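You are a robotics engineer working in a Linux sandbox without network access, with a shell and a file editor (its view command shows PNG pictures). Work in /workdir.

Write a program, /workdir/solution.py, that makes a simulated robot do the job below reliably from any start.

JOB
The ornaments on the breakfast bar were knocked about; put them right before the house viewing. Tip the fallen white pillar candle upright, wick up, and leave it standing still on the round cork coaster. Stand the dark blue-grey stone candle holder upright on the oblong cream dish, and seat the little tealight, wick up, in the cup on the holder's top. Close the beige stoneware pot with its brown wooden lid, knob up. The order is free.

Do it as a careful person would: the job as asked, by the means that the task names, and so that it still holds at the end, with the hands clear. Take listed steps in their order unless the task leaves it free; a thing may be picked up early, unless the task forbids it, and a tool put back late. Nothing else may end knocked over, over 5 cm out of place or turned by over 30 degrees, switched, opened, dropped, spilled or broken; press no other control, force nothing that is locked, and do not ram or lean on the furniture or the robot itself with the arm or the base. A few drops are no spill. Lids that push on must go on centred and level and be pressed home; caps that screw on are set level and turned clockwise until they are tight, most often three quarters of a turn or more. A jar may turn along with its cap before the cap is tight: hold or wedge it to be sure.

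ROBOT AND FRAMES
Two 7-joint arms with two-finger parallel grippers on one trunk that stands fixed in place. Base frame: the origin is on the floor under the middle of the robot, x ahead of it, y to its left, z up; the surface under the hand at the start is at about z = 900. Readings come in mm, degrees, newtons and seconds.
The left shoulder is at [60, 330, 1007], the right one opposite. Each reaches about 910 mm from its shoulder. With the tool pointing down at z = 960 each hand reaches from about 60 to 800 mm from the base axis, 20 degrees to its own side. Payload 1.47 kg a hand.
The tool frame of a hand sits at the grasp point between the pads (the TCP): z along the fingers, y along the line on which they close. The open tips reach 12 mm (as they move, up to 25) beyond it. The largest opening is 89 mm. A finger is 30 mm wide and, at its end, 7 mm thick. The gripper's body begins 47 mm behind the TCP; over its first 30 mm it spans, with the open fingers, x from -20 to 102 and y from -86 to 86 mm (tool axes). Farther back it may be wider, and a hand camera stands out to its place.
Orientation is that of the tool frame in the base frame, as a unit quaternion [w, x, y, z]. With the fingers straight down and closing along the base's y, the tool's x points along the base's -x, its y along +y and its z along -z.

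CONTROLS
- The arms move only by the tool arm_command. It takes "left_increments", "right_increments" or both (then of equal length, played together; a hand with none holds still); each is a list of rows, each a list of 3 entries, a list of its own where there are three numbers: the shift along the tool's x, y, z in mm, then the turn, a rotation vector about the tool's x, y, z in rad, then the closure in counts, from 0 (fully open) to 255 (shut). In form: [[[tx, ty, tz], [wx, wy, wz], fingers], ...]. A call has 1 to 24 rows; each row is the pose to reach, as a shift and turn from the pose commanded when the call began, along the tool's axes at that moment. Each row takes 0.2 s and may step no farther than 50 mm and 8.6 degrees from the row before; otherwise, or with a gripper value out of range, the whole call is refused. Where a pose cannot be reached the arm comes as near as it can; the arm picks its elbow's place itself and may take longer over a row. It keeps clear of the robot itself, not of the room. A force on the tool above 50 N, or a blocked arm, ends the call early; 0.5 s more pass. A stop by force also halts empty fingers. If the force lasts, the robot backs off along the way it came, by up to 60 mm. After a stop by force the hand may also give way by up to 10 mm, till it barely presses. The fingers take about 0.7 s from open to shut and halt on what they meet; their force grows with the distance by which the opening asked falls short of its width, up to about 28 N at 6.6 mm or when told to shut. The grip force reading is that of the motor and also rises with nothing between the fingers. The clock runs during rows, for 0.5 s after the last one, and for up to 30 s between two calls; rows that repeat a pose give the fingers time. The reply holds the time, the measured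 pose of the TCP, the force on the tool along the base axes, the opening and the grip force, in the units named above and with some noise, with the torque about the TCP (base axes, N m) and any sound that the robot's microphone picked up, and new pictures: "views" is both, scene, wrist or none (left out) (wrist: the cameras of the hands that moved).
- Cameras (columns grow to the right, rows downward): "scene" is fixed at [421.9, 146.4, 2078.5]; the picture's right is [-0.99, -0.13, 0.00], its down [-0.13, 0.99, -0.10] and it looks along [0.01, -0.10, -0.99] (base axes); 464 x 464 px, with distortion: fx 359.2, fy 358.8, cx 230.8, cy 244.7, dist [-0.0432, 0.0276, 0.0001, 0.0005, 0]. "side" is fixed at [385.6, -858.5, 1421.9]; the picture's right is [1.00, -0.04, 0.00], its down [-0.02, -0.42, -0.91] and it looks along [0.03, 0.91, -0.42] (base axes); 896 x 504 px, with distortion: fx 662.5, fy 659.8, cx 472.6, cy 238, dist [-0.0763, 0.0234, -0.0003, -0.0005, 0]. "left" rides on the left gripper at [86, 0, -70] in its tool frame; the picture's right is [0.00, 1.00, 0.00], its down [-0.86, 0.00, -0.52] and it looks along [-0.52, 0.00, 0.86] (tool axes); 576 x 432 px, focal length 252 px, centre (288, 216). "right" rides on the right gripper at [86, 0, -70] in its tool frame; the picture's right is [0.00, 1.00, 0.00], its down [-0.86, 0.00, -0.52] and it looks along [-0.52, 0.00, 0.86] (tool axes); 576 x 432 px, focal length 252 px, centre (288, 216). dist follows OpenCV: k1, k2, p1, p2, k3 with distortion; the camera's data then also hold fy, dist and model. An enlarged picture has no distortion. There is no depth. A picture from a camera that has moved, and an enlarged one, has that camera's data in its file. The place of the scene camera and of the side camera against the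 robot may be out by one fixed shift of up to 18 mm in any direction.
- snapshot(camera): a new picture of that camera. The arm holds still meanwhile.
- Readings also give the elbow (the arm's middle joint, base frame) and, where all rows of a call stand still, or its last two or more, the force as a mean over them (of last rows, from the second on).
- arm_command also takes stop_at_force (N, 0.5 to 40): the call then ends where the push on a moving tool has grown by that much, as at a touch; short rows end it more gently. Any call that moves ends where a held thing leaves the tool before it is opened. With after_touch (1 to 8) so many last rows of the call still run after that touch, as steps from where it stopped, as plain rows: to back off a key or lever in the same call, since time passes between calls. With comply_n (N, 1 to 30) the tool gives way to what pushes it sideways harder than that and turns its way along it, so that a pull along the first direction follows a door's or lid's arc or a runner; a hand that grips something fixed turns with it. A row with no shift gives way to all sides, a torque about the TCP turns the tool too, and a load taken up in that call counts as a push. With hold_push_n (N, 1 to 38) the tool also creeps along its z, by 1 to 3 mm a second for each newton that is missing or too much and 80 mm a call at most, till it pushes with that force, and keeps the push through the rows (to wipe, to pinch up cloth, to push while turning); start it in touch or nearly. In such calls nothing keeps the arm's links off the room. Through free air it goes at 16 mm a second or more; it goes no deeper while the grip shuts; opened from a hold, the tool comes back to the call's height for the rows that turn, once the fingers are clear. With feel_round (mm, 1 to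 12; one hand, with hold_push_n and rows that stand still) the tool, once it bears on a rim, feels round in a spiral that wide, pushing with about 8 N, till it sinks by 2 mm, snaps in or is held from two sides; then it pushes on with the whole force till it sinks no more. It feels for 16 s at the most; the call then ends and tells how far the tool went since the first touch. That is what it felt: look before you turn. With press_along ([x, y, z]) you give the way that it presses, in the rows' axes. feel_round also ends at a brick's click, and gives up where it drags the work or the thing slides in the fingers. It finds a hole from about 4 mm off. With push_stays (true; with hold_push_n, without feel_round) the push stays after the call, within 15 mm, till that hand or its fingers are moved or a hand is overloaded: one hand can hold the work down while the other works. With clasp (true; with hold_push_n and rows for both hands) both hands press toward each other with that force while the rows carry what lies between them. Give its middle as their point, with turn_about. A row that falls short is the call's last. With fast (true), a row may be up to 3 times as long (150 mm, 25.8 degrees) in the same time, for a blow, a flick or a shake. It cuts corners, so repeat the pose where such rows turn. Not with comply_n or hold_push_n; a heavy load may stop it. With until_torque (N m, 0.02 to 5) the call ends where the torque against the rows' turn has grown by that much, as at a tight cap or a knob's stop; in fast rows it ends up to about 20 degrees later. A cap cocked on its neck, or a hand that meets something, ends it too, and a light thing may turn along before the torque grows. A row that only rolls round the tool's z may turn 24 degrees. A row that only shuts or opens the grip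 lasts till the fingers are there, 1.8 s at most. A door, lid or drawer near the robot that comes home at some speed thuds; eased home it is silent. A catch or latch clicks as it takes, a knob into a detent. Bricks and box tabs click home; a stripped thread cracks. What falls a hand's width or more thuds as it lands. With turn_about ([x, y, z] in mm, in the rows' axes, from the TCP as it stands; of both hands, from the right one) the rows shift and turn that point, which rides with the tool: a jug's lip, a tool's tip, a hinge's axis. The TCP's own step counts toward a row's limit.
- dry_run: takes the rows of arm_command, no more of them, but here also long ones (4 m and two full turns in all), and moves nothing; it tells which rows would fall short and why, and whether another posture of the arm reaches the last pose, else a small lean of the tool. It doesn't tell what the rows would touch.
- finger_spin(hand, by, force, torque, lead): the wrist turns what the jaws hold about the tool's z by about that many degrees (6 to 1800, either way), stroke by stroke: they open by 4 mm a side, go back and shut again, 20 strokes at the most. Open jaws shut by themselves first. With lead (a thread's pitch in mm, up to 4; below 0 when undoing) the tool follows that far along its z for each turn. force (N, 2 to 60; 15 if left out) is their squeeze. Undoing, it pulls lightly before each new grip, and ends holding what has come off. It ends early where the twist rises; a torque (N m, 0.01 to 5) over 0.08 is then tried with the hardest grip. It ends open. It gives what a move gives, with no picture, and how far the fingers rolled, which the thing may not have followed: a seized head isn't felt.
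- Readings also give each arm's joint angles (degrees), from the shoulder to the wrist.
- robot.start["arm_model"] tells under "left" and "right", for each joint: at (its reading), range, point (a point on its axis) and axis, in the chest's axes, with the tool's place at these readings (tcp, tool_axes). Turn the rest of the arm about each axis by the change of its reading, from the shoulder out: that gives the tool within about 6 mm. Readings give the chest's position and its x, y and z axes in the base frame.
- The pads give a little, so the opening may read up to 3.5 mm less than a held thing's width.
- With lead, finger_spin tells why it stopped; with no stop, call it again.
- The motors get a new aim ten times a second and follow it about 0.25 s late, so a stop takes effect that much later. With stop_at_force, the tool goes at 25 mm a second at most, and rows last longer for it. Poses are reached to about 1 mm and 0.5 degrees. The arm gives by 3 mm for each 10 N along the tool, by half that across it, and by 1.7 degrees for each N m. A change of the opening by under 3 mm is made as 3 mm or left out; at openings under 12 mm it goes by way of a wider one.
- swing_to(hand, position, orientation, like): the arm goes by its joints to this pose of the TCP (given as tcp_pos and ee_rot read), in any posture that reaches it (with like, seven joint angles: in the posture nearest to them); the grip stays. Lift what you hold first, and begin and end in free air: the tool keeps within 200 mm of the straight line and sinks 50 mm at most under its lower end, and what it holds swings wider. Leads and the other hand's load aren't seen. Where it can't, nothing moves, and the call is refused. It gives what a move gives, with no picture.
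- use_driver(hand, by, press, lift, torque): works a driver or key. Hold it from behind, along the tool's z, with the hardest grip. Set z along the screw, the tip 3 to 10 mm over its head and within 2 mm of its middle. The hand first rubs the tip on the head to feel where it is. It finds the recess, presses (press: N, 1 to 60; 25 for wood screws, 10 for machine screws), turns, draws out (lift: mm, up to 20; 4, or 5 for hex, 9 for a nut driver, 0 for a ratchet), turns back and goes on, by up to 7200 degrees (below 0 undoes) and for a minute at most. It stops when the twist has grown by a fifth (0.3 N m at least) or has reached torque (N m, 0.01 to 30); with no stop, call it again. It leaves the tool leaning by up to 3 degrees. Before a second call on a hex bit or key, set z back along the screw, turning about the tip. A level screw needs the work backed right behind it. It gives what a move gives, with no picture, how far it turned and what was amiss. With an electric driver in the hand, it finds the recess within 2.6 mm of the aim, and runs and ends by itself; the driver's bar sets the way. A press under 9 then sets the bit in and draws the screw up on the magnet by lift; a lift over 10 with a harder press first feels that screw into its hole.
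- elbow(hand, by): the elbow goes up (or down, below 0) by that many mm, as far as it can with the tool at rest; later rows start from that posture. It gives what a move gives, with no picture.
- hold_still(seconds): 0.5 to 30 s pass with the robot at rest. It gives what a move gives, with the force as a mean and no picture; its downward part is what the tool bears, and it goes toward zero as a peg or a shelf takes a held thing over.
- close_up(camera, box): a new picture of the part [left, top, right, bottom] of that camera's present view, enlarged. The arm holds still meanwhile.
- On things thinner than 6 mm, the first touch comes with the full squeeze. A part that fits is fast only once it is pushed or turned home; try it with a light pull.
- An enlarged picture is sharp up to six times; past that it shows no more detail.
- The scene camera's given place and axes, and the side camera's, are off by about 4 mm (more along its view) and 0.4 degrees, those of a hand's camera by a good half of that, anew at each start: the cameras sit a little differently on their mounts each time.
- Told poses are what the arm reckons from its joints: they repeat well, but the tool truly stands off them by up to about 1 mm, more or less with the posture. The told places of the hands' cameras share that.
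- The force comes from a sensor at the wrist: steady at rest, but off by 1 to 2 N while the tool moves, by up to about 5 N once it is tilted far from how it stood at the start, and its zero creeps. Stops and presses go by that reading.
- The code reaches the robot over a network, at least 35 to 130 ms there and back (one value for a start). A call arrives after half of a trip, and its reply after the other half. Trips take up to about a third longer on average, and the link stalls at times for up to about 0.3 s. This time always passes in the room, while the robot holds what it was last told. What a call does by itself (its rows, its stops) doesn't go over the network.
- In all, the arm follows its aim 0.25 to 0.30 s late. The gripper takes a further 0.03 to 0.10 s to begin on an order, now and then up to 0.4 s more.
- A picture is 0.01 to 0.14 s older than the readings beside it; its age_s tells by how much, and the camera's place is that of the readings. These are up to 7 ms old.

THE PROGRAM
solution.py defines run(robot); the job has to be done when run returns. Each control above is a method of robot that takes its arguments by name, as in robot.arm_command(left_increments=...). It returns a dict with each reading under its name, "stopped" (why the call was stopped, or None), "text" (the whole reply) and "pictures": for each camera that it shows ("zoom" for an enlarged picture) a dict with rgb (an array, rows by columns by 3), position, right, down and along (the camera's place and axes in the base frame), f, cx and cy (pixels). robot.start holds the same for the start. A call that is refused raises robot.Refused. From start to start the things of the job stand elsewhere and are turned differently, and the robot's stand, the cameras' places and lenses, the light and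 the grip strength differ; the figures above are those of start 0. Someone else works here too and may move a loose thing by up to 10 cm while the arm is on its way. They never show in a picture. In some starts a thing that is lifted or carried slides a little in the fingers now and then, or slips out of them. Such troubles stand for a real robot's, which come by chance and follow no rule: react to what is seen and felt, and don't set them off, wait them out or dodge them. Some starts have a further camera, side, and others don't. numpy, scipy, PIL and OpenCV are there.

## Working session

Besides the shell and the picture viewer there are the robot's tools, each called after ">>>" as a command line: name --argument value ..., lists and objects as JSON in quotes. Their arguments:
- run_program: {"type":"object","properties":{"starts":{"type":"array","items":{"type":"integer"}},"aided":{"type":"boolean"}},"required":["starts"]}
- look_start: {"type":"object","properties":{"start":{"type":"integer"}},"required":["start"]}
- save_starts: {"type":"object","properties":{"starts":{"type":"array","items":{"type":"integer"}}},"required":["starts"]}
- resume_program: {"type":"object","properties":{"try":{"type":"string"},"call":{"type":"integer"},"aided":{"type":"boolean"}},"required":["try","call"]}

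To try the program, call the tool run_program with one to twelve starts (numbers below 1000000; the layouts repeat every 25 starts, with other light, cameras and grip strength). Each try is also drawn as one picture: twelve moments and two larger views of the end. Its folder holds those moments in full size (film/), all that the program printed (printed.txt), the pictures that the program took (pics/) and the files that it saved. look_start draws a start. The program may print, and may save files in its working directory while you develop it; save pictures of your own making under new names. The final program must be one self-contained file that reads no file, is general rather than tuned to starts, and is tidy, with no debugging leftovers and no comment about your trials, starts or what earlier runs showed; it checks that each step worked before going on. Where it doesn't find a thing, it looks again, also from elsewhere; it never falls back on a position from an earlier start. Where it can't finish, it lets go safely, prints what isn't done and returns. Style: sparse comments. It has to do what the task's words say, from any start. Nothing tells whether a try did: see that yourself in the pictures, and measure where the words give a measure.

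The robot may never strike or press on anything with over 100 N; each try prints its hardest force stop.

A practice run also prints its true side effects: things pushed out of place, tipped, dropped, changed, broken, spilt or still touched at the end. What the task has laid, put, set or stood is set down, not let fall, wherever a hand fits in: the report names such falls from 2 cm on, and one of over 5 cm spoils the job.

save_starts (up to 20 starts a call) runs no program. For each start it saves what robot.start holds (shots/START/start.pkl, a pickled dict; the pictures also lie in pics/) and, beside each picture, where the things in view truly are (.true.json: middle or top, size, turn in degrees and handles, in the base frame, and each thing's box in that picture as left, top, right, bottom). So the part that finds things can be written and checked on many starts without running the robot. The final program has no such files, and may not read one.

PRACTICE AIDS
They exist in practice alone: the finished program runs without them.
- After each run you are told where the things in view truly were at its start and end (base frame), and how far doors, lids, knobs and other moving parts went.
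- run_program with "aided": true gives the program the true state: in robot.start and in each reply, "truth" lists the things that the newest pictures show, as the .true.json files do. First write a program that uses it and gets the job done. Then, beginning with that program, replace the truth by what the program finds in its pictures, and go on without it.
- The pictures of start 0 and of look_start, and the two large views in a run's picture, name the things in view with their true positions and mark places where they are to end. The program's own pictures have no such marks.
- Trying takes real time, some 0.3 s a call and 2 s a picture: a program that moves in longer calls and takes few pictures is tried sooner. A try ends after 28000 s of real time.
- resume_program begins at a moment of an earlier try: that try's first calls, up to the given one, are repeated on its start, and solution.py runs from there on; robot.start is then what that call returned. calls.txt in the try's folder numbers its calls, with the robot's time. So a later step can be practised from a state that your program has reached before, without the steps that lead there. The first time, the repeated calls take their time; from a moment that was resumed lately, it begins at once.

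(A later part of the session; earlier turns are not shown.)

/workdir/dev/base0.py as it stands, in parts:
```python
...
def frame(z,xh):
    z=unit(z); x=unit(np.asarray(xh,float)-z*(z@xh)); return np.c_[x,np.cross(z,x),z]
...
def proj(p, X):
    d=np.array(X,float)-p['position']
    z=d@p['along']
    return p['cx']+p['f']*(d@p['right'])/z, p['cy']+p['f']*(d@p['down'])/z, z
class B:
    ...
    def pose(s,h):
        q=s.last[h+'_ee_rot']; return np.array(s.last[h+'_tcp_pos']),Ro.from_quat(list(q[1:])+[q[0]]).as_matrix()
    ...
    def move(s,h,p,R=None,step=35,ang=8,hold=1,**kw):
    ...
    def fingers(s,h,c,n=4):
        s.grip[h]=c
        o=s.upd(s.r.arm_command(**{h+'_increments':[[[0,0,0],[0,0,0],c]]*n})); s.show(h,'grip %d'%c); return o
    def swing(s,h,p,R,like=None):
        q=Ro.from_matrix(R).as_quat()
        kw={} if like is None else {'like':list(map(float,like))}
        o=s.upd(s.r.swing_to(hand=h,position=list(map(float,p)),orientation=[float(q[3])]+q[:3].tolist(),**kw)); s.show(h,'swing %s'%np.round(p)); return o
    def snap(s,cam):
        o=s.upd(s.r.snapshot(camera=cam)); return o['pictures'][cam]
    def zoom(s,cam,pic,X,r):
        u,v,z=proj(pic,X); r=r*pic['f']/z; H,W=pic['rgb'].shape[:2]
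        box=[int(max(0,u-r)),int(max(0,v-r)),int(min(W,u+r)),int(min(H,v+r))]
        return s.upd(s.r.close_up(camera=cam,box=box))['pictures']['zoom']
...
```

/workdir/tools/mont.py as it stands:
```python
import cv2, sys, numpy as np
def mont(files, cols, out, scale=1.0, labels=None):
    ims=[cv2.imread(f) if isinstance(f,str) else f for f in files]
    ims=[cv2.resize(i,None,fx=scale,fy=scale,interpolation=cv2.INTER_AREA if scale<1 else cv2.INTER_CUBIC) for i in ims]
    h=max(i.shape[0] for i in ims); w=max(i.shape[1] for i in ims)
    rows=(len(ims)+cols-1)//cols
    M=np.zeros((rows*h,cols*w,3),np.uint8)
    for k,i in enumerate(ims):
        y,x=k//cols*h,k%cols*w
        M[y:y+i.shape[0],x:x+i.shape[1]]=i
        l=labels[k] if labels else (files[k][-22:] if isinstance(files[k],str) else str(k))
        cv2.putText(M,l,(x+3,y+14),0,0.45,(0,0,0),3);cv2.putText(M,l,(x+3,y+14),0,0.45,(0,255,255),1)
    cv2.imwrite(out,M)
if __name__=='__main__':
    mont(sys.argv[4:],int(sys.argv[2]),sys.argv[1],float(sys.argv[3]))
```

>>> run_program --starts '[0]' --aided true

```text
start 0: the program ran to its end; ended at 28 s after 20 calls; force stops 0; side effects: none; picture: runs/004_start0/film.png
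truly, at the start (base frame, mm): pillar candle middle [556.0, 55.0, 934.0], turned -2.0 degrees; coaster middle [458.0, 213.0, 903.0], turned 170.0 degrees; stone candle holder middle [684.0, -322.0, 962.0], turned -68.0 degrees; butter dish middle [307.0, -149.0, 908.0], turned 74.0 degrees; tealight middle [346.0, 290.0, 908.0], turned -75.0 degrees; candle holder cup top [684.0, -322.0, 1007.0], turned -90.0 degrees; wooden lid middle [550.0, -85.0, 916.0], turned -89.0 degrees; stoneware pot middle [441.0, 467.0, 937.0], turned -152.0 degrees
truly, at the end (base frame, mm): pillar candle middle [556.0, 55.0, 934.0], turned -2.0 degrees; coaster middle [458.0, 213.0, 903.0], turned 170.0 degrees; stone candle holder middle [684.0, -322.0, 962.0], turned -68.0 degrees; butter dish middle [307.0, -149.0, 908.0], turned 74.0 degrees; tealight middle [346.0, 290.0, 908.0], turned -75.0 degrees; candle holder cup top [684.0, -322.0, 1007.0], turned -90.0 degrees; wooden lid middle [550.0, -85.0, 916.0], turned -89.0 degrees; stoneware pot middle [441.0, 467.0, 937.0], turned -152.0 degrees; mug middle [720.0, 330.0, 947.0], turned -120.0 degrees; teaspoon middle [615.0, 510.0, 907.0], turned -82.0 degrees; squat vase middle [768.0, -240.0, 988.0], turned -90.0 degrees; mug middle [730.0, 470.0, 947.0], turned -70.0 degrees; tall vase middle [758.0, -381.0, 1013.0], turned -90.0 degrees; leaf bunch middle [750.0, -370.0, 1092.0], turned -90.0 degrees; sugar bowl lid middle [680.0, 620.0, 976.0], turned -90.0 degrees
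move [ 372. -119. 1138.] t 3.4 [372.9, -118.4, 1137.7] [-0.001, -0.706, 0.708, 0.0] F [-0.8, -0.2, -0.1] M [0.03, -0.11, 0.0] w 88.8 0.2 q [157.2, -77.6, -38.2, 98.7, -61.3, 136.6, -175.2] el [328.2, -407.0, 1110.1] None
move [ 372. -119. 1138.] t 6.7 [372.0, -118.9, 1138.1] [0.0, -0.002, 1.0, 0.0] F [-0.3, 0.3, 0.4] M [-0.04, -0.05, 0.01] w 88.8 0.0 q [141.9, -64.9, -46.9, 101.3, -50.9, 121.5, -95.5] el [279.9, -454.0, 1164.1] None
[ 541.423658   -322.         1033.25261446] [[ 0.15417929  0.          0.98804289]
 [ 0.         -1.          0.        ]
 [ 0.98804289  0.         -0.15417929]]
swing [ 541. -322. 1093.] t 11.2 [541.4, -321.5, 1093.5] [-0.001, 0.759, 0.001, 0.651] F [-0.3, 0.7, 0.3] M [-0.1, 0.03, -0.08] w 88.8 0.1 q [69.1, -70.2, -63.3, 153.2, -141.8, 44.6, 90.2] el [8.1, -597.1, 1128.0] None
move [ 541. -322. 1033.] t 12.5 [541.2, -322.0, 1033.0] [0.001, 0.759, -0.001, 0.651] F [-0.7, 0.9, -0.1] M [-0.1, -0.03, -0.11] w 88.8 0.0 q [70.8, -71.3, -73.3, 156.9, -155.4, 47.8, 96.7] el [18.0, -604.0, 1114.9] None
[ 525.65223412 -322.          980.19157509] [[-0.19304943  0.          0.98118903]
 [ 0.         -1.          0.        ]
 [ 0.98118903  0.          0.19304943]]
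swing [ 526. -322. 1040.] t 18.4 [526.0, -322.1, 1040.1] [-0.001, 0.635, 0.0, 0.773] F [-0.5, 0.9, 0.2] M [-0.08, 0.07, -0.12] w 88.8 0.0 q [131.0, 33.5, -123.6, 164.4, -171.9, 63.4, -157.0] el [2.7, -197.0, 1267.0] None
move [ 526. -322.  980.] t 20.5 [526.6, -322.7, 997.7] [-0.001, 0.634, 0.0, 0.773] F [0.1, 0.7, 0.0] M [-0.08, 0.04, -0.09] w 88.8 0.1 q [115.2, 30.5, -104.4, 165.4, -166.5, 73.3, -155.9] el [47.0, -183.9, 1265.9] stopped in row 3 (right hand): the arm was blocked (hand on something outside); the commanded pose is now the measured one
swing [ 556.  197. 1056.] t 26.2 [556.6, 197.3, 1055.9] [0.115, 0.699, 0.696, -0.116] F [0.1, 0.1, -0.1] M [-0.02, 0.02, -0.02] w 88.8 0.0 q [15.9, 4.1, -9.4, 99.8, 20.0, 74.9, 91.3] el [132.0, 318.1, 1295.9] None
[ 371.98456183 -218.51157863  965.92921215] [[-0.12695106  0.6         0.78986292]
 [-0.0952133  -0.8         0.59239719]
 [ 0.98732865  0.          0.15868883]]
move [ 372. -219.  966.] t 27.9 [428.9, -257.8, 978.2] [-0.154, 0.629, 0.13, 0.751] F [0.0, 0.3, 0.0] M [-0.1, 0.02, 0.0] w 88.8 0.1 q [131.0, 79.8, -67.7, 181.1, -144.3, 75.5, -103.0] el [-94.9, -77.8, 1039.0] None
```

```bash
cd /workdir; ls runs/004_start0/pics/*.png; python3 tools/mont.py dev/m1.png 3 0.7 $(ls runs/004_start0/pics/*.png | grep -v 000_)
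```

```text
runs/004_start0/pics/000_left.png
runs/004_start0/pics/000_right.png
runs/004_start0/pics/000_scene.png
runs/004_start0/pics/000_side.png
runs/004_start0/pics/001_zoom.png
runs/004_start0/pics/003_zoom.png
runs/004_start0/pics/006_zoom.png
runs/004_start0/pics/010_right.png
runs/004_start0/pics/011_zoom.png
runs/004_start0/pics/015_right.png
runs/004_start0/pics/016_zoom.png
runs/004_start0/pics/017_side.png
runs/004_start0/pics/020_left.png
runs/004_start0/pics/021_zoom.png
runs/004_start0/pics/023_right.png
runs/004_start0/pics/024_zoom.png
```

View /workdir/dev/m1.png

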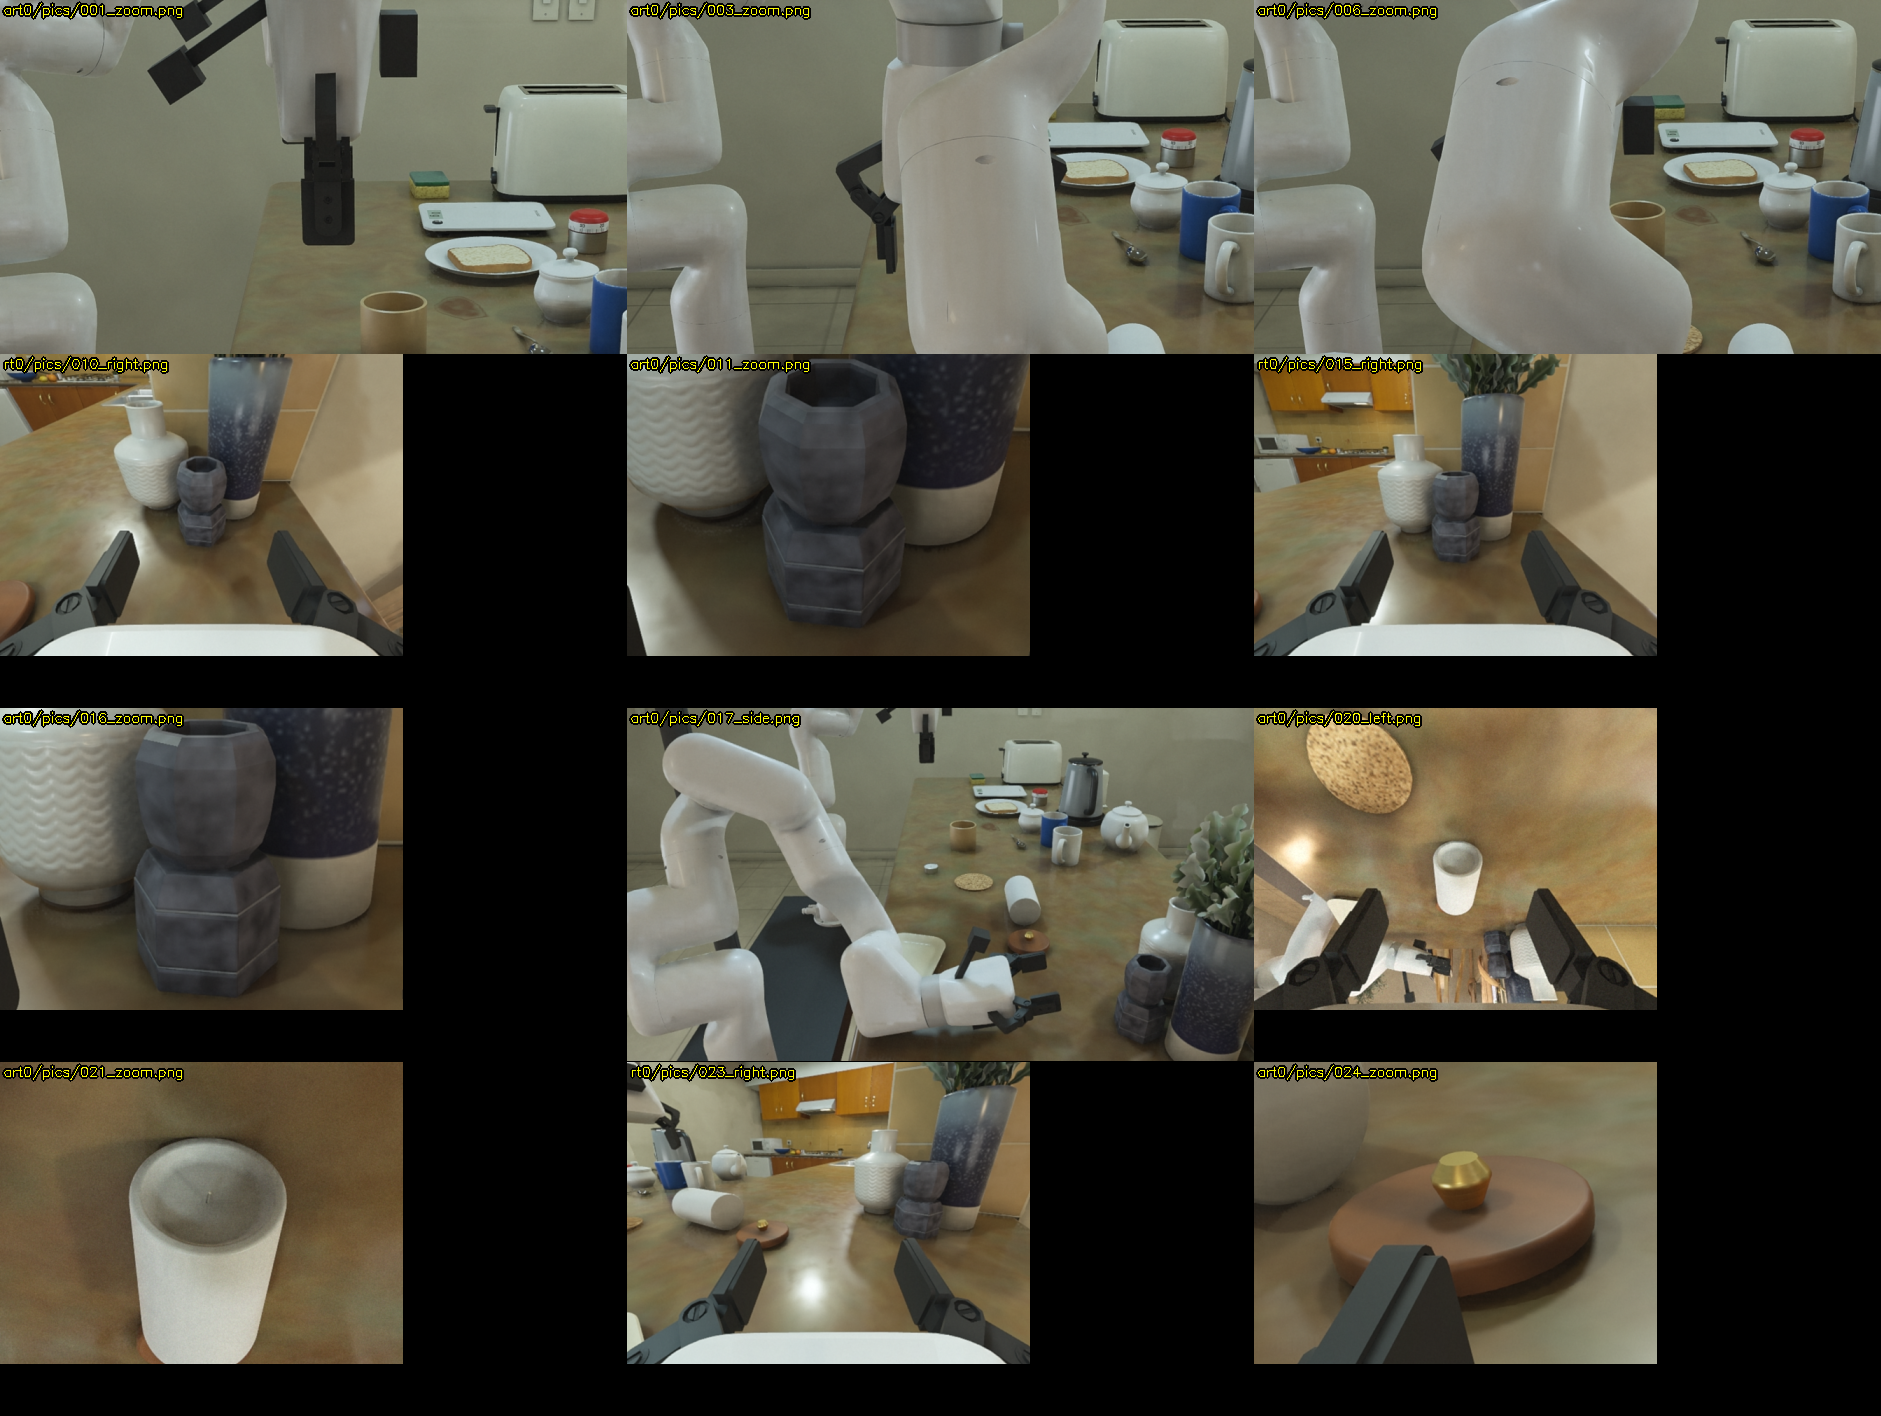

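```bash
cd /workdir; cat > tools/pic.py <<'E'
import json, cv2, numpy as np, os, glob
def load(f):
    f=f.replace('.png','')
    j=f+'.json'
    p=json.load(open(j))
    for k in('position','right','down','along','dist'):
        if k in p:p[k]=np.array(p[k],float)
    p['rgb']=cv2.imread(f+'.png')[:,:,::-1].copy()
    return p
def proj(p,X):
    d=np.asarray(X,float)-p['position']; z=d@p['along']
    x,y=d@p['right']/z,d@p['down']/z
    if 'dist' in p:
        k1,k2,p1,p2,k3=p['dist']; r=x*x+y*y; g=1+k1*r+k2*r*r
        x,y=x*g+2*p1*x*y+p2*(r+2*x*x),y*g+p1*(r+2*y*y)+2*p2*x*y
    return np.stack([p['cx']+p['f']*x,p['cy']+p.get('fy',p['f'])*y],-1)
def plane(p,O,a,b,ra,rb,s=4,grid=10):
    A,Bv=np.meshgrid(np.arange(ra[0],ra[1],1/s),np.arange(rb[1],rb[0],-1/s))
    X=np.array(O,float)+A[...,None]*np.array(a)+Bv[...,None]*np.array(b)
    uv=proj(p,X).astype(np.float32)
    im=cv2.remap(p['rgb'],uv[...,0],uv[...,1],cv2.INTER_CUBIC)[:,:,::-1].copy()
    im=(255*(im/255.)**0.7).astype(np.uint8)
    for x in range(int(np.ceil(ra[0]/grid))*grid,int(ra[1]),grid):
        for y in range(int(np.ceil(rb[0]/grid))*grid,int(rb[1]),grid):
            cv2.circle(im,(int((x-ra[0])*s),int((rb[1]-y)*s)),1,(0,0,255) if x and y else (0,255,0),-1)
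        if x%(2*grid)==0:cv2.putText(im,str(x),(int((x-ra[0])*s)-8,im.shape[0]-4),0,0.35,(0,255,255),1)
    for y in range(int(np.ceil(rb[0]/grid))*grid,int(rb[1]),grid):
        cv2.putText(im,str(y),(0,int((rb[1]-y)*s)+4),0,0.35,(0,255,255),1)
    return im
def facing(p,O):
    d=np.array(O)-p['position']; a=np.array([d[1],-d[0],0]); return a/np.linalg.norm(a)
E
cat > dev/t1.py <<'E'
import sys; sys.path.insert(0,'tools')
from pic import *; from mont import mont
ims=[]
p=load('runs/004_start0/pics/016_zoom'); O=[684,-322,900]; ims.append(plane(p,O,facing(p,O),[0,0,1],(-55,55),(-20,140),4))
p=load('runs/004_start0/pics/011_zoom'); O=[684,-322,1024]; ims.append(plane(p,O,[0,-1,0],[1,0,0],(-50,50),(-50,50),5))
p=load('runs/004_start0/pics/024_zoom'); O=[550,-85,900]; ims.append(plane(p,O,facing(p,O),[0,0,1],(-50,50),(-25,45),6))
p=load('runs/004_start0/pics/001_zoom'); O=[372.5,-118.6,1237.8]; ims.append(plane(p,O,[-1,0,0],[0,0,1],(-70,120),(-25,125),3))
p=load('runs/003_start0/pics/007_zoom'); O=[684,-322,1024]; ims.append(plane(p,O,[0,-1,0],[1,0,0],(-60,60),(-60,60),5))
p=load('runs/003_start0/pics/003_zoom'); O=[550,-85,900]; ims.append(plane(p,O,facing(p,O),[0,0,1],(-45,65),(-25,55),5))
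mont(ims,3,'dev/m1.png')
E
python3 dev/t1.py
```

```text
(no output)
```

View /workdir/dev/m1.png

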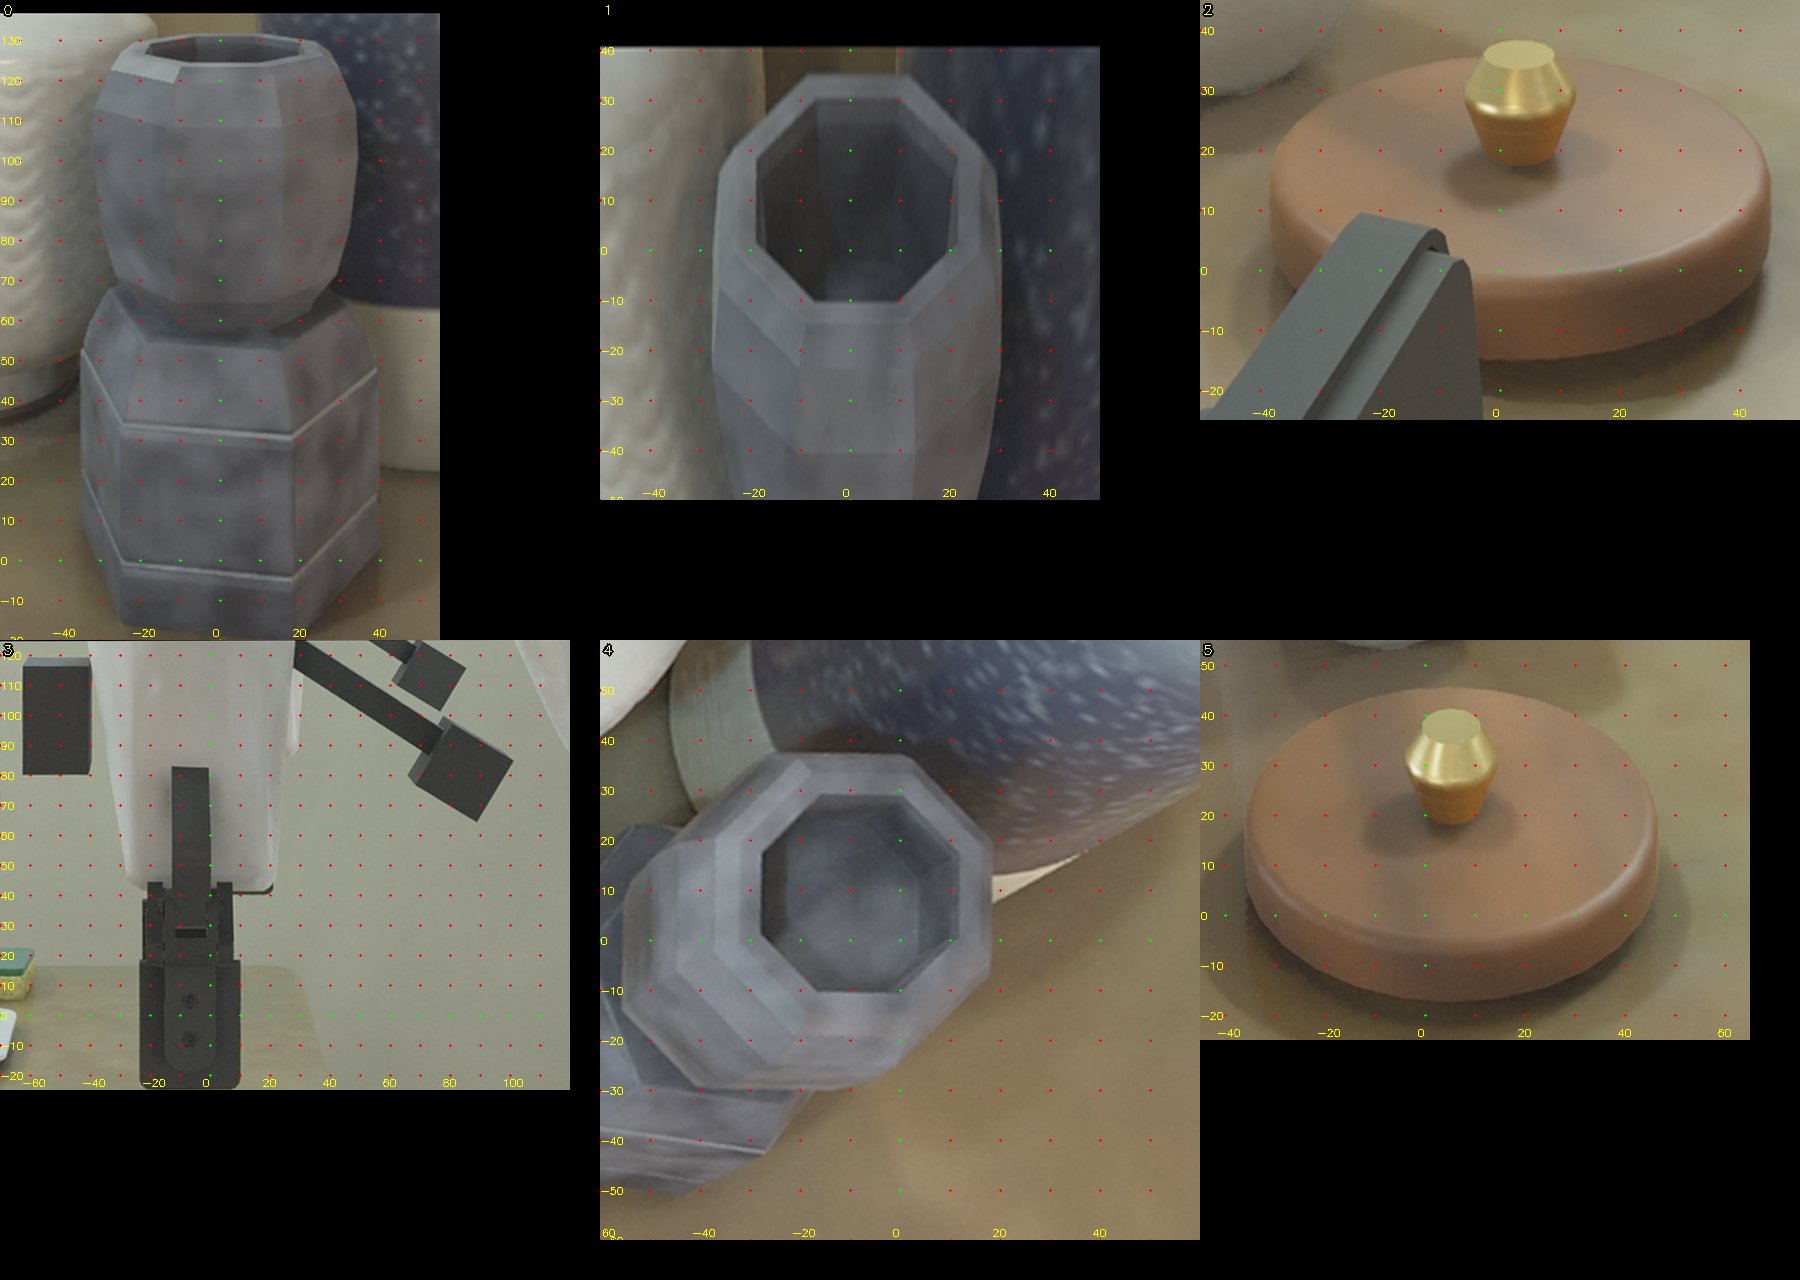

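```bash
cd /workdir; mkdir -p src; cat > src/a_kin.py <<'E'
import cv2
import numpy as np
from scipy import ndimage
from scipy.spatial.transform import Rotation

UP = np.array([0.0, 0.0, 1.0])
TABLE = 900.0


def unit(v):
    v = np.asarray(v, float)
    return v / (np.linalg.norm(v, axis=-1, keepdims=True) + 1e-12)


def norm(v):
    return np.linalg.norm(v, axis=-1)


def rot(v):
    v = np.asarray(v, float)
    return Rotation.from_rotvec(v.reshape(-1, 3)).as_matrix().reshape(v.shape + (3,))


def rotvec(R):
    return Rotation.from_matrix(R.reshape(-1, 3, 3), assume_valid=True).as_rotvec().reshape(R.shape[:-1]) if 0 else Rotation.from_matrix(R.reshape(-1, 3, 3)).as_rotvec().reshape(R.shape[:-1])


def apply(R, v):
    return np.einsum("...ij,...j->...i", R, v)


def inverse(R):
    return np.swapaxes(R, -1, -2)


class Kinematics:
    def __init__(self, model, chest):
        self.at = np.radians(model["at"])
        self.low, self.high = np.radians(model["range"]).T
        self.point = np.array(model["point"]) + chest
        self.axis = unit(model["axis"])
        self.tcp = np.array(model["tcp"]) + chest
        self.tool = Rotation.from_matrix(np.array(model["tool_axes"]).T).as_matrix()

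    def forward(self, q):
        R, t = np.tile(np.eye(3), (len(q), 1, 1)), np.zeros((len(q), 3))
        turns = rot((q - self.at)[..., None] * self.axis)
        points, axes = [], []
        for i in range(7):
            points.append(R @ self.point[i] + t)
            axes.append(R @ self.axis[i])
            R = R @ turns[:, i]
            t = points[i] - R @ self.point[i]
        return np.stack(points, 1), np.stack(axes, 1), R @ self.tcp + t, R @ self.tool

    def follow(self, q, p, R, rounds, W=np.ones(7)):
        for _ in range(rounds):
            points, axes, here, facing = self.forward(q)
            error = np.hstack([(p - here) / 250, rotvec(R @ inverse(facing))])
            J = np.concatenate([np.cross(axes, here[:, None] - points) / 250, axes], 2)*W[:,None]
            step = W*apply(J, np.linalg.solve(inverse(J) @ J + 1e-3 * np.eye(6), error[..., None])[..., 0])
            step /= np.maximum(1, np.abs(step).max(1, keepdims=True) / 0.5)
            q = np.clip(q + step, self.low, self.high)
        return q, 250 * norm(error)
E
cat > dev/e2.py <<'E'
def run(robot):
    b=B(robot); T=b.T
    side=robot.start['pictures']['side']
    log=[]
    def mv(h,p,R=None,**k):
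        q0=b.last[h+'_joint angles']; p0,R0=b.pose(h)
        b.move(h,p,R,**k); log.append((h,q0,p0,R0,b.last[h+'_joint angles'],*b.pose(h)))
    for c in (0,50,100,150,200,230,255,0):
        b.fingers('right',c,2)
    b.swing('right',[400,-450,1200],frame([0,0,-1],[0,1,0]),[0,0,0,90,0,90,90])
    b.zoom('side',side,b.pose('right')[0]+[0,0,60],110)
    b.fingers('right',200)
    b.zoom('side',side,b.pose('right')[0]+[0,0,60],110)
    b.fingers('right',0)
    mv('right',[400,-300,1100],frame([0,0,-1],[1,0,0]))
    mv('right',[560,-300,1100],frame([1,0,-.7],[1,0,1]))
    b.snap('side')
    mv('right',[400,-100,1050],frame([.3,1,-.7],[0,0,1]))
    mv('right',[500,150,1050],frame([.7,.7,-.7],[0,0,1])) if 0 else None
    mv('right',[300,-150,1050],frame([0,0,-1],[0,1,0]))
    b.swing('right',[230,-520,1250],frame([0,0,-1],[1,0,0]),[-45,-30,0,120,0,90,-45])
    b.swing('left',[550,100,1150],frame([0,0,-1],[0,1,0]),[20,0,0,90,0,90,0])
    mv('left',[550,100,1050],frame([0,-.5,-.86],[0,1,0]))
    mv('left',[460,210,1080],frame([.6,.6,-.5],[0,0,1]))
    b.snap('side')
    mv('left',[350,300,1080],frame([0,0,-1],[1,0,0]))
    mv('left',[350,-100,1080],frame([0,0,-1],[1,0,0]))
    b.swing('left',[230,520,1250],frame([0,0,-1],[1,0,0]),[-45,-30,0,120,0,90,-45])
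    b.snap('scene')
    for h in('left','right'):
        p,R=b.pose(h); c=b.snap(h); print(R.T@(c['position']-p),R.T@c['along'])
    pickle.dump(log,open('track.pkl','wb'))
E
cat dev/base0.py dev/e2.py > solution.py
```

```text
(no output)
```

>>> run_program --starts '[0]'

```text
start 0: the program ran to its end; ended at 52 s after 29 calls; force stops 0; side effects: none; picture: runs/005_start0/film.png
truly, at the start (base frame, mm): pillar candle middle [556.0, 55.0, 934.0], turned -2.0 degrees; coaster middle [458.0, 213.0, 903.0], turned 170.0 degrees; stone candle holder middle [684.0, -322.0, 962.0], turned -68.0 degrees; butter dish middle [307.0, -149.0, 908.0], turned 74.0 degrees; tealight middle [346.0, 290.0, 908.0], turned -75.0 degrees; candle holder cup top [684.0, -322.0, 1007.0], turned -90.0 degrees; wooden lid middle [550.0, -85.0, 916.0], turned -89.0 degrees; stoneware pot middle [441.0, 467.0, 937.0], turned -152.0 degrees
truly, at the end (base frame, mm): pillar candle middle [556.0, 55.0, 934.0], turned -2.0 degrees; coaster middle [458.0, 213.0, 903.0], turned 170.0 degrees; stone candle holder middle [684.0, -322.0, 962.0], turned -68.0 degrees; butter dish middle [307.0, -149.0, 908.0], turned 74.0 degrees; tealight middle [346.0, 290.0, 908.0], turned -75.0 degrees; candle holder cup top [684.0, -322.0, 1007.0], turned -90.0 degrees; wooden lid middle [550.0, -85.0, 916.0], turned -89.0 degrees; stoneware pot middle [441.0, 467.0, 937.0], turned -152.0 degrees
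099.4] [0.001, 1.0, 0.0, 0.0] F [-0.1, -0.1, 0.2] M [0.01, -0.02, 0.01] w 88.8 0.1 q [39.0, -29.7, -24.8, 119.9, -12.1, 87.6, 17.7] el [-6.9, -412.0, 1285.2] None
move [ 560. -300. 1100.] t 21.8 [560.3, -300.7, 1100.8] [-0.001, 0.886, -0.001, 0.463] F [-0.3, 0.2, 0.0] M [-0.07, -0.08, -0.03] w 88.8 0.0 q [19.1, -25.5, -19.5, 143.3, -47.7, 7.8, 41.5] el [-10.9, -372.9, 1293.0] None
move [ 400. -100. 1050.] t 24.8 [399.4, -99.9, 1049.7] [-0.281, 0.707, 0.53, 0.376] F [-0.4, 0.3, 0.3] M [-0.14, -0.03, 0.03] w 88.8 0.1 q [84.1, -68.6, -61.9, 154.7, -35.0, 28.0, -25.6] el [79.2, -597.0, 1136.9] None
move [ 300. -150. 1050.] t 27.2 [300.2, -148.9, 1050.5] [-0.003, 0.71, 0.704, 0.004] F [-0.1, -0.1, 0.1] M [0.02, 0.0, 0.01] w 88.8 0.1 q [89.9, -47.4, -35.7, 133.3, -25.4, 87.8, -24.8] el [89.9, -517.0, 1236.9] None
swing [ 230 -520 1250] t 30.6 [229.7, -520.0, 1250.2] [0.001, 1.0, -0.001, 0.0] F [-0.1, 0.3, -0.2] M [-0.04, -0.02, 0.01] w 88.8 0.1 q [-45.6, -30.3, -1.3, 96.3, -0.8, 114.0, -47.0] el [-12.9, -256.9, 1285.9] None
swing [ 550  100 1150] t 35.9 [550.2, 99.7, 1149.5] [-0.002, 0.708, 0.707, -0.001] F [-0.1, 0.2, -0.3] M [-0.03, 0.0, 0.0] w 88.8 0.1 q [70.4, 41.2, -88.2, 61.0, 44.5, 110.5, 91.5] el [174.8, 165.1, 1225.9] None
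move [ 550.  100. 1050.] t 37.7 [550.2, 100.5, 1050.8] [0.186, 0.683, 0.682, -0.181] F [0.0, 0.2, -0.5] M [-0.07, 0.0, -0.01] w 88.8 0.1 q [85.2, 32.1, -91.3, 100.3, 62.0, 88.4, 76.0] el [125.0, 180.0, 1256.0] None
move [ 460.  210. 1080.] t 41.8 [459.5, 210.1, 1079.8] [-0.189, 0.804, 0.333, 0.455] F [-0.4, -0.2, -0.2] M [0.05, -0.08, -0.04] w 88.8 0.1 q [80.4, -22.4, -29.5, 132.7, -68.7, 88.6, 115.4] el [74.1, 402.9, 1295.1] None
move [ 350.  300. 1080.] t 44.7 [349.9, 299.6, 1079.7] [0.001, 1.0, 0.0, 0.001] F [-0.2, 0.1, -0.3] M [-0.02, -0.03, 0.0] w 88.8 0.0 q [84.0, -62.8, -40.8, 126.9, -37.1, 105.2, 51.1] el [69.1, 575.0, 1176.0] None
move [ 350. -100. 1080.] t 47.9 [350.7, -100.2, 1078.2] [-0.004, 1.0, -0.001, 0.002] F [0.2, 0.2, -0.3] M [-0.04, 0.04, -0.01] w 88.8 0.0 q [112.1, 18.0, -67.2, 87.8, 16.1, 85.5, 44.5] el [63.9, 209.9, 1278.9] None
swing [ 230  520 1250] t 51.8 [229.8, 519.3, 1249.8] [0.0, 1.0, 0.002, 0.0] F [0.0, 0.4, -0.3] M [-0.05, 0.02, -0.01] w 88.8 0.1 q [-45.5, -30.3, -1.4, 96.3, -0.8, 114.1, -46.8] el [-13.0, 257.9, 1286.1] None
[ 84.70292239  -0.56119416 -70.8       ] [-5.17405861e-01  4.30388278e-04  8.55700000e-01]
[ 86.2          0.58319647 -70.79823361] [-5.16100000e-01 -3.26011096e-04  8.56505548e-01]
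```

```bash
cd /workdir; head -8 runs/005_start0/printed.txt | cut -c1-170 | sed 's/\[[^]]*\]//g'; ls runs/005_start0; cat > dev/t2.py <<'E'
import sys,pickle; sys.path.insert(0,'tools')
exec(open('src/a_kin.py').read())
np.set_printoptions(precision=0,suppress=True,linewidth=200)
s=pickle.load(open('shots/0/start.pkl','rb'))
K={h:Kinematics(s['arm_model'][h],s['chest position']) for h in('left','right')}
for h,q0,p0,R0,q1,p1,R1 in pickle.load(open('runs/005_start0/track.pkl','rb')):
    q=np.radians([q0]); k=K[h]
    print('fk err',k.forward(np.radians([q1]))[2]-p1)
    for t in np.linspace(0,1,21)[1:]:
        q,e=k.follow(q,p0+(p1-p0)*t,R0@rot(rotvec(R0.T@R1)*t),2)
    print(h,np.array(q0),'->',np.array(q1),'sim',np.degrees(q[0]),e,'elbow diff',k.forward(q)[0][0,3]-k.forward(np.radians([q1]))[0][0,3])
from pic import *; from mont import mont
fs=sorted(glob.glob('runs/005_start0/pics/*.png')); print(fs[4:])
z=[f for f in fs if 'zoom' in f]
ims=[plane(load(f),[400,-450,1200],[1,0,0],[0,0,1],(-100,100),(-40,125),3) for f in z]
ims+=[cv2.imread(f) for f in fs[4:] if 'side' in f or 'scene' in f]
mont(ims,3,'dev/m1.png',0.7)
E
python3 dev/t2.py
```

```text
grip 0 t 1.0   F  M  w 88.8 0.2 q  el [65.0, -3
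grip 50 t 2.2   F  M  w 72.0 0.0 q  el [65.0
grip 100 t 3.5   F  M  w 54.0 0.1 q  el [65.
grip 150 t 4.7   F  M  w 36.8 0.1 q  el [65
grip 200 t 5.9   F  M  w 18.8 0.0 q  el [65
grip 230 t 7.1   F  M  w 8.0 0.0 q  el [65.
grip 255 t 8.3   F  M  w 0.0 22.4 q  el [65.0
grip 0 t 9.9   F  M  w 88.8 0.0 q  el [65.0
calls.txt
film
film.png
pics
printed.txt
solution.py
track.pkl
fk err [[-0. -0. -0.]]
right [ 62. -36. -48.  93. -28. 110. -80.] -> [ 39. -30. -25. 120. -12.  88.  18.] sim [ 39. -30. -25. 120. -12.  88.  18.] [0.] elbow diff [ 0. -0. -0.]
fk err [[0. 0. 0.]]
right [ 39. -30. -25. 120. -12.  88.  18.] -> [ 19. -26. -20. 143. -48.   8.  42.] sim [ 19. -26. -20. 143. -48.   8.  42.] [3.] elbow diff [-0. -1. -0.]
fk err [[ 0. -0. -0.]]
right [ 19. -26. -20. 143. -48.   8.  42.] -> [ 84. -69. -62. 155. -35.  28. -26.] sim [ 84. -69. -62. 155. -35.  28. -26.] [0.] elbow diff [ 0. -0. -1.]
fk err [[ 1.  0. -0.]]
right [ 84. -69. -62. 155. -35.  28. -26.] -> [ 90. -47. -36. 133. -25.  88. -25.] sim [ 89. -47. -35. 133. -25.  88. -25.] [0.] elbow diff [-2.  1.  1.]
fk err [[ 0.  0. -0.]]
left [ 70.  41. -88.  61.  44. 110.  92.] -> [ 85.  32. -91. 100.  62.  88.  76.] sim [ 85.  32. -92. 100.  62.  89.  76.] [0.] elbow diff [-0. -1. -1.]
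fk err [[ 0.  1. -0.]]
left [ 85.  32. -91. 100.  62.  88.  76.] -> [ 80. -22. -30. 133. -69.  89. 115.] sim [ 130.   81. -114.  138.   28.   51.   45.] [1.] elbow diff [-163. -321. -219.]
fk err [[ 0.  0. -0.]]
left [ 80. -22. -30. 133. -69.  89. 115.] -> [ 84. -63. -41. 127. -37. 105.  51.] sim [ 85. -64. -41. 127. -38. 106.  52.] [0.] elbow diff [ 4.  2. -3.]
fk err [[ 0. -0. -0.]]
left [ 84. -63. -41. 127. -37. 105.  51.] -> [112.  18. -67.  88.  16.  86.  44.] sim [114.  19. -70.  88.  17.  86.  44.] [5.] elbow diff [-4. -3. -1.]
['runs/005_start0/pics/012_zoom.png', 'runs/005_start0/pics/014_zoom.png', 'runs/005_start0/pics/019_side.png', 'runs/005_start0/pics/030_side.png', 'runs/005_start0/pics/035_scene.png', 'runs/005_start0/pics/036_left.png', 'runs/005_start0/pics/037_right.png']
```

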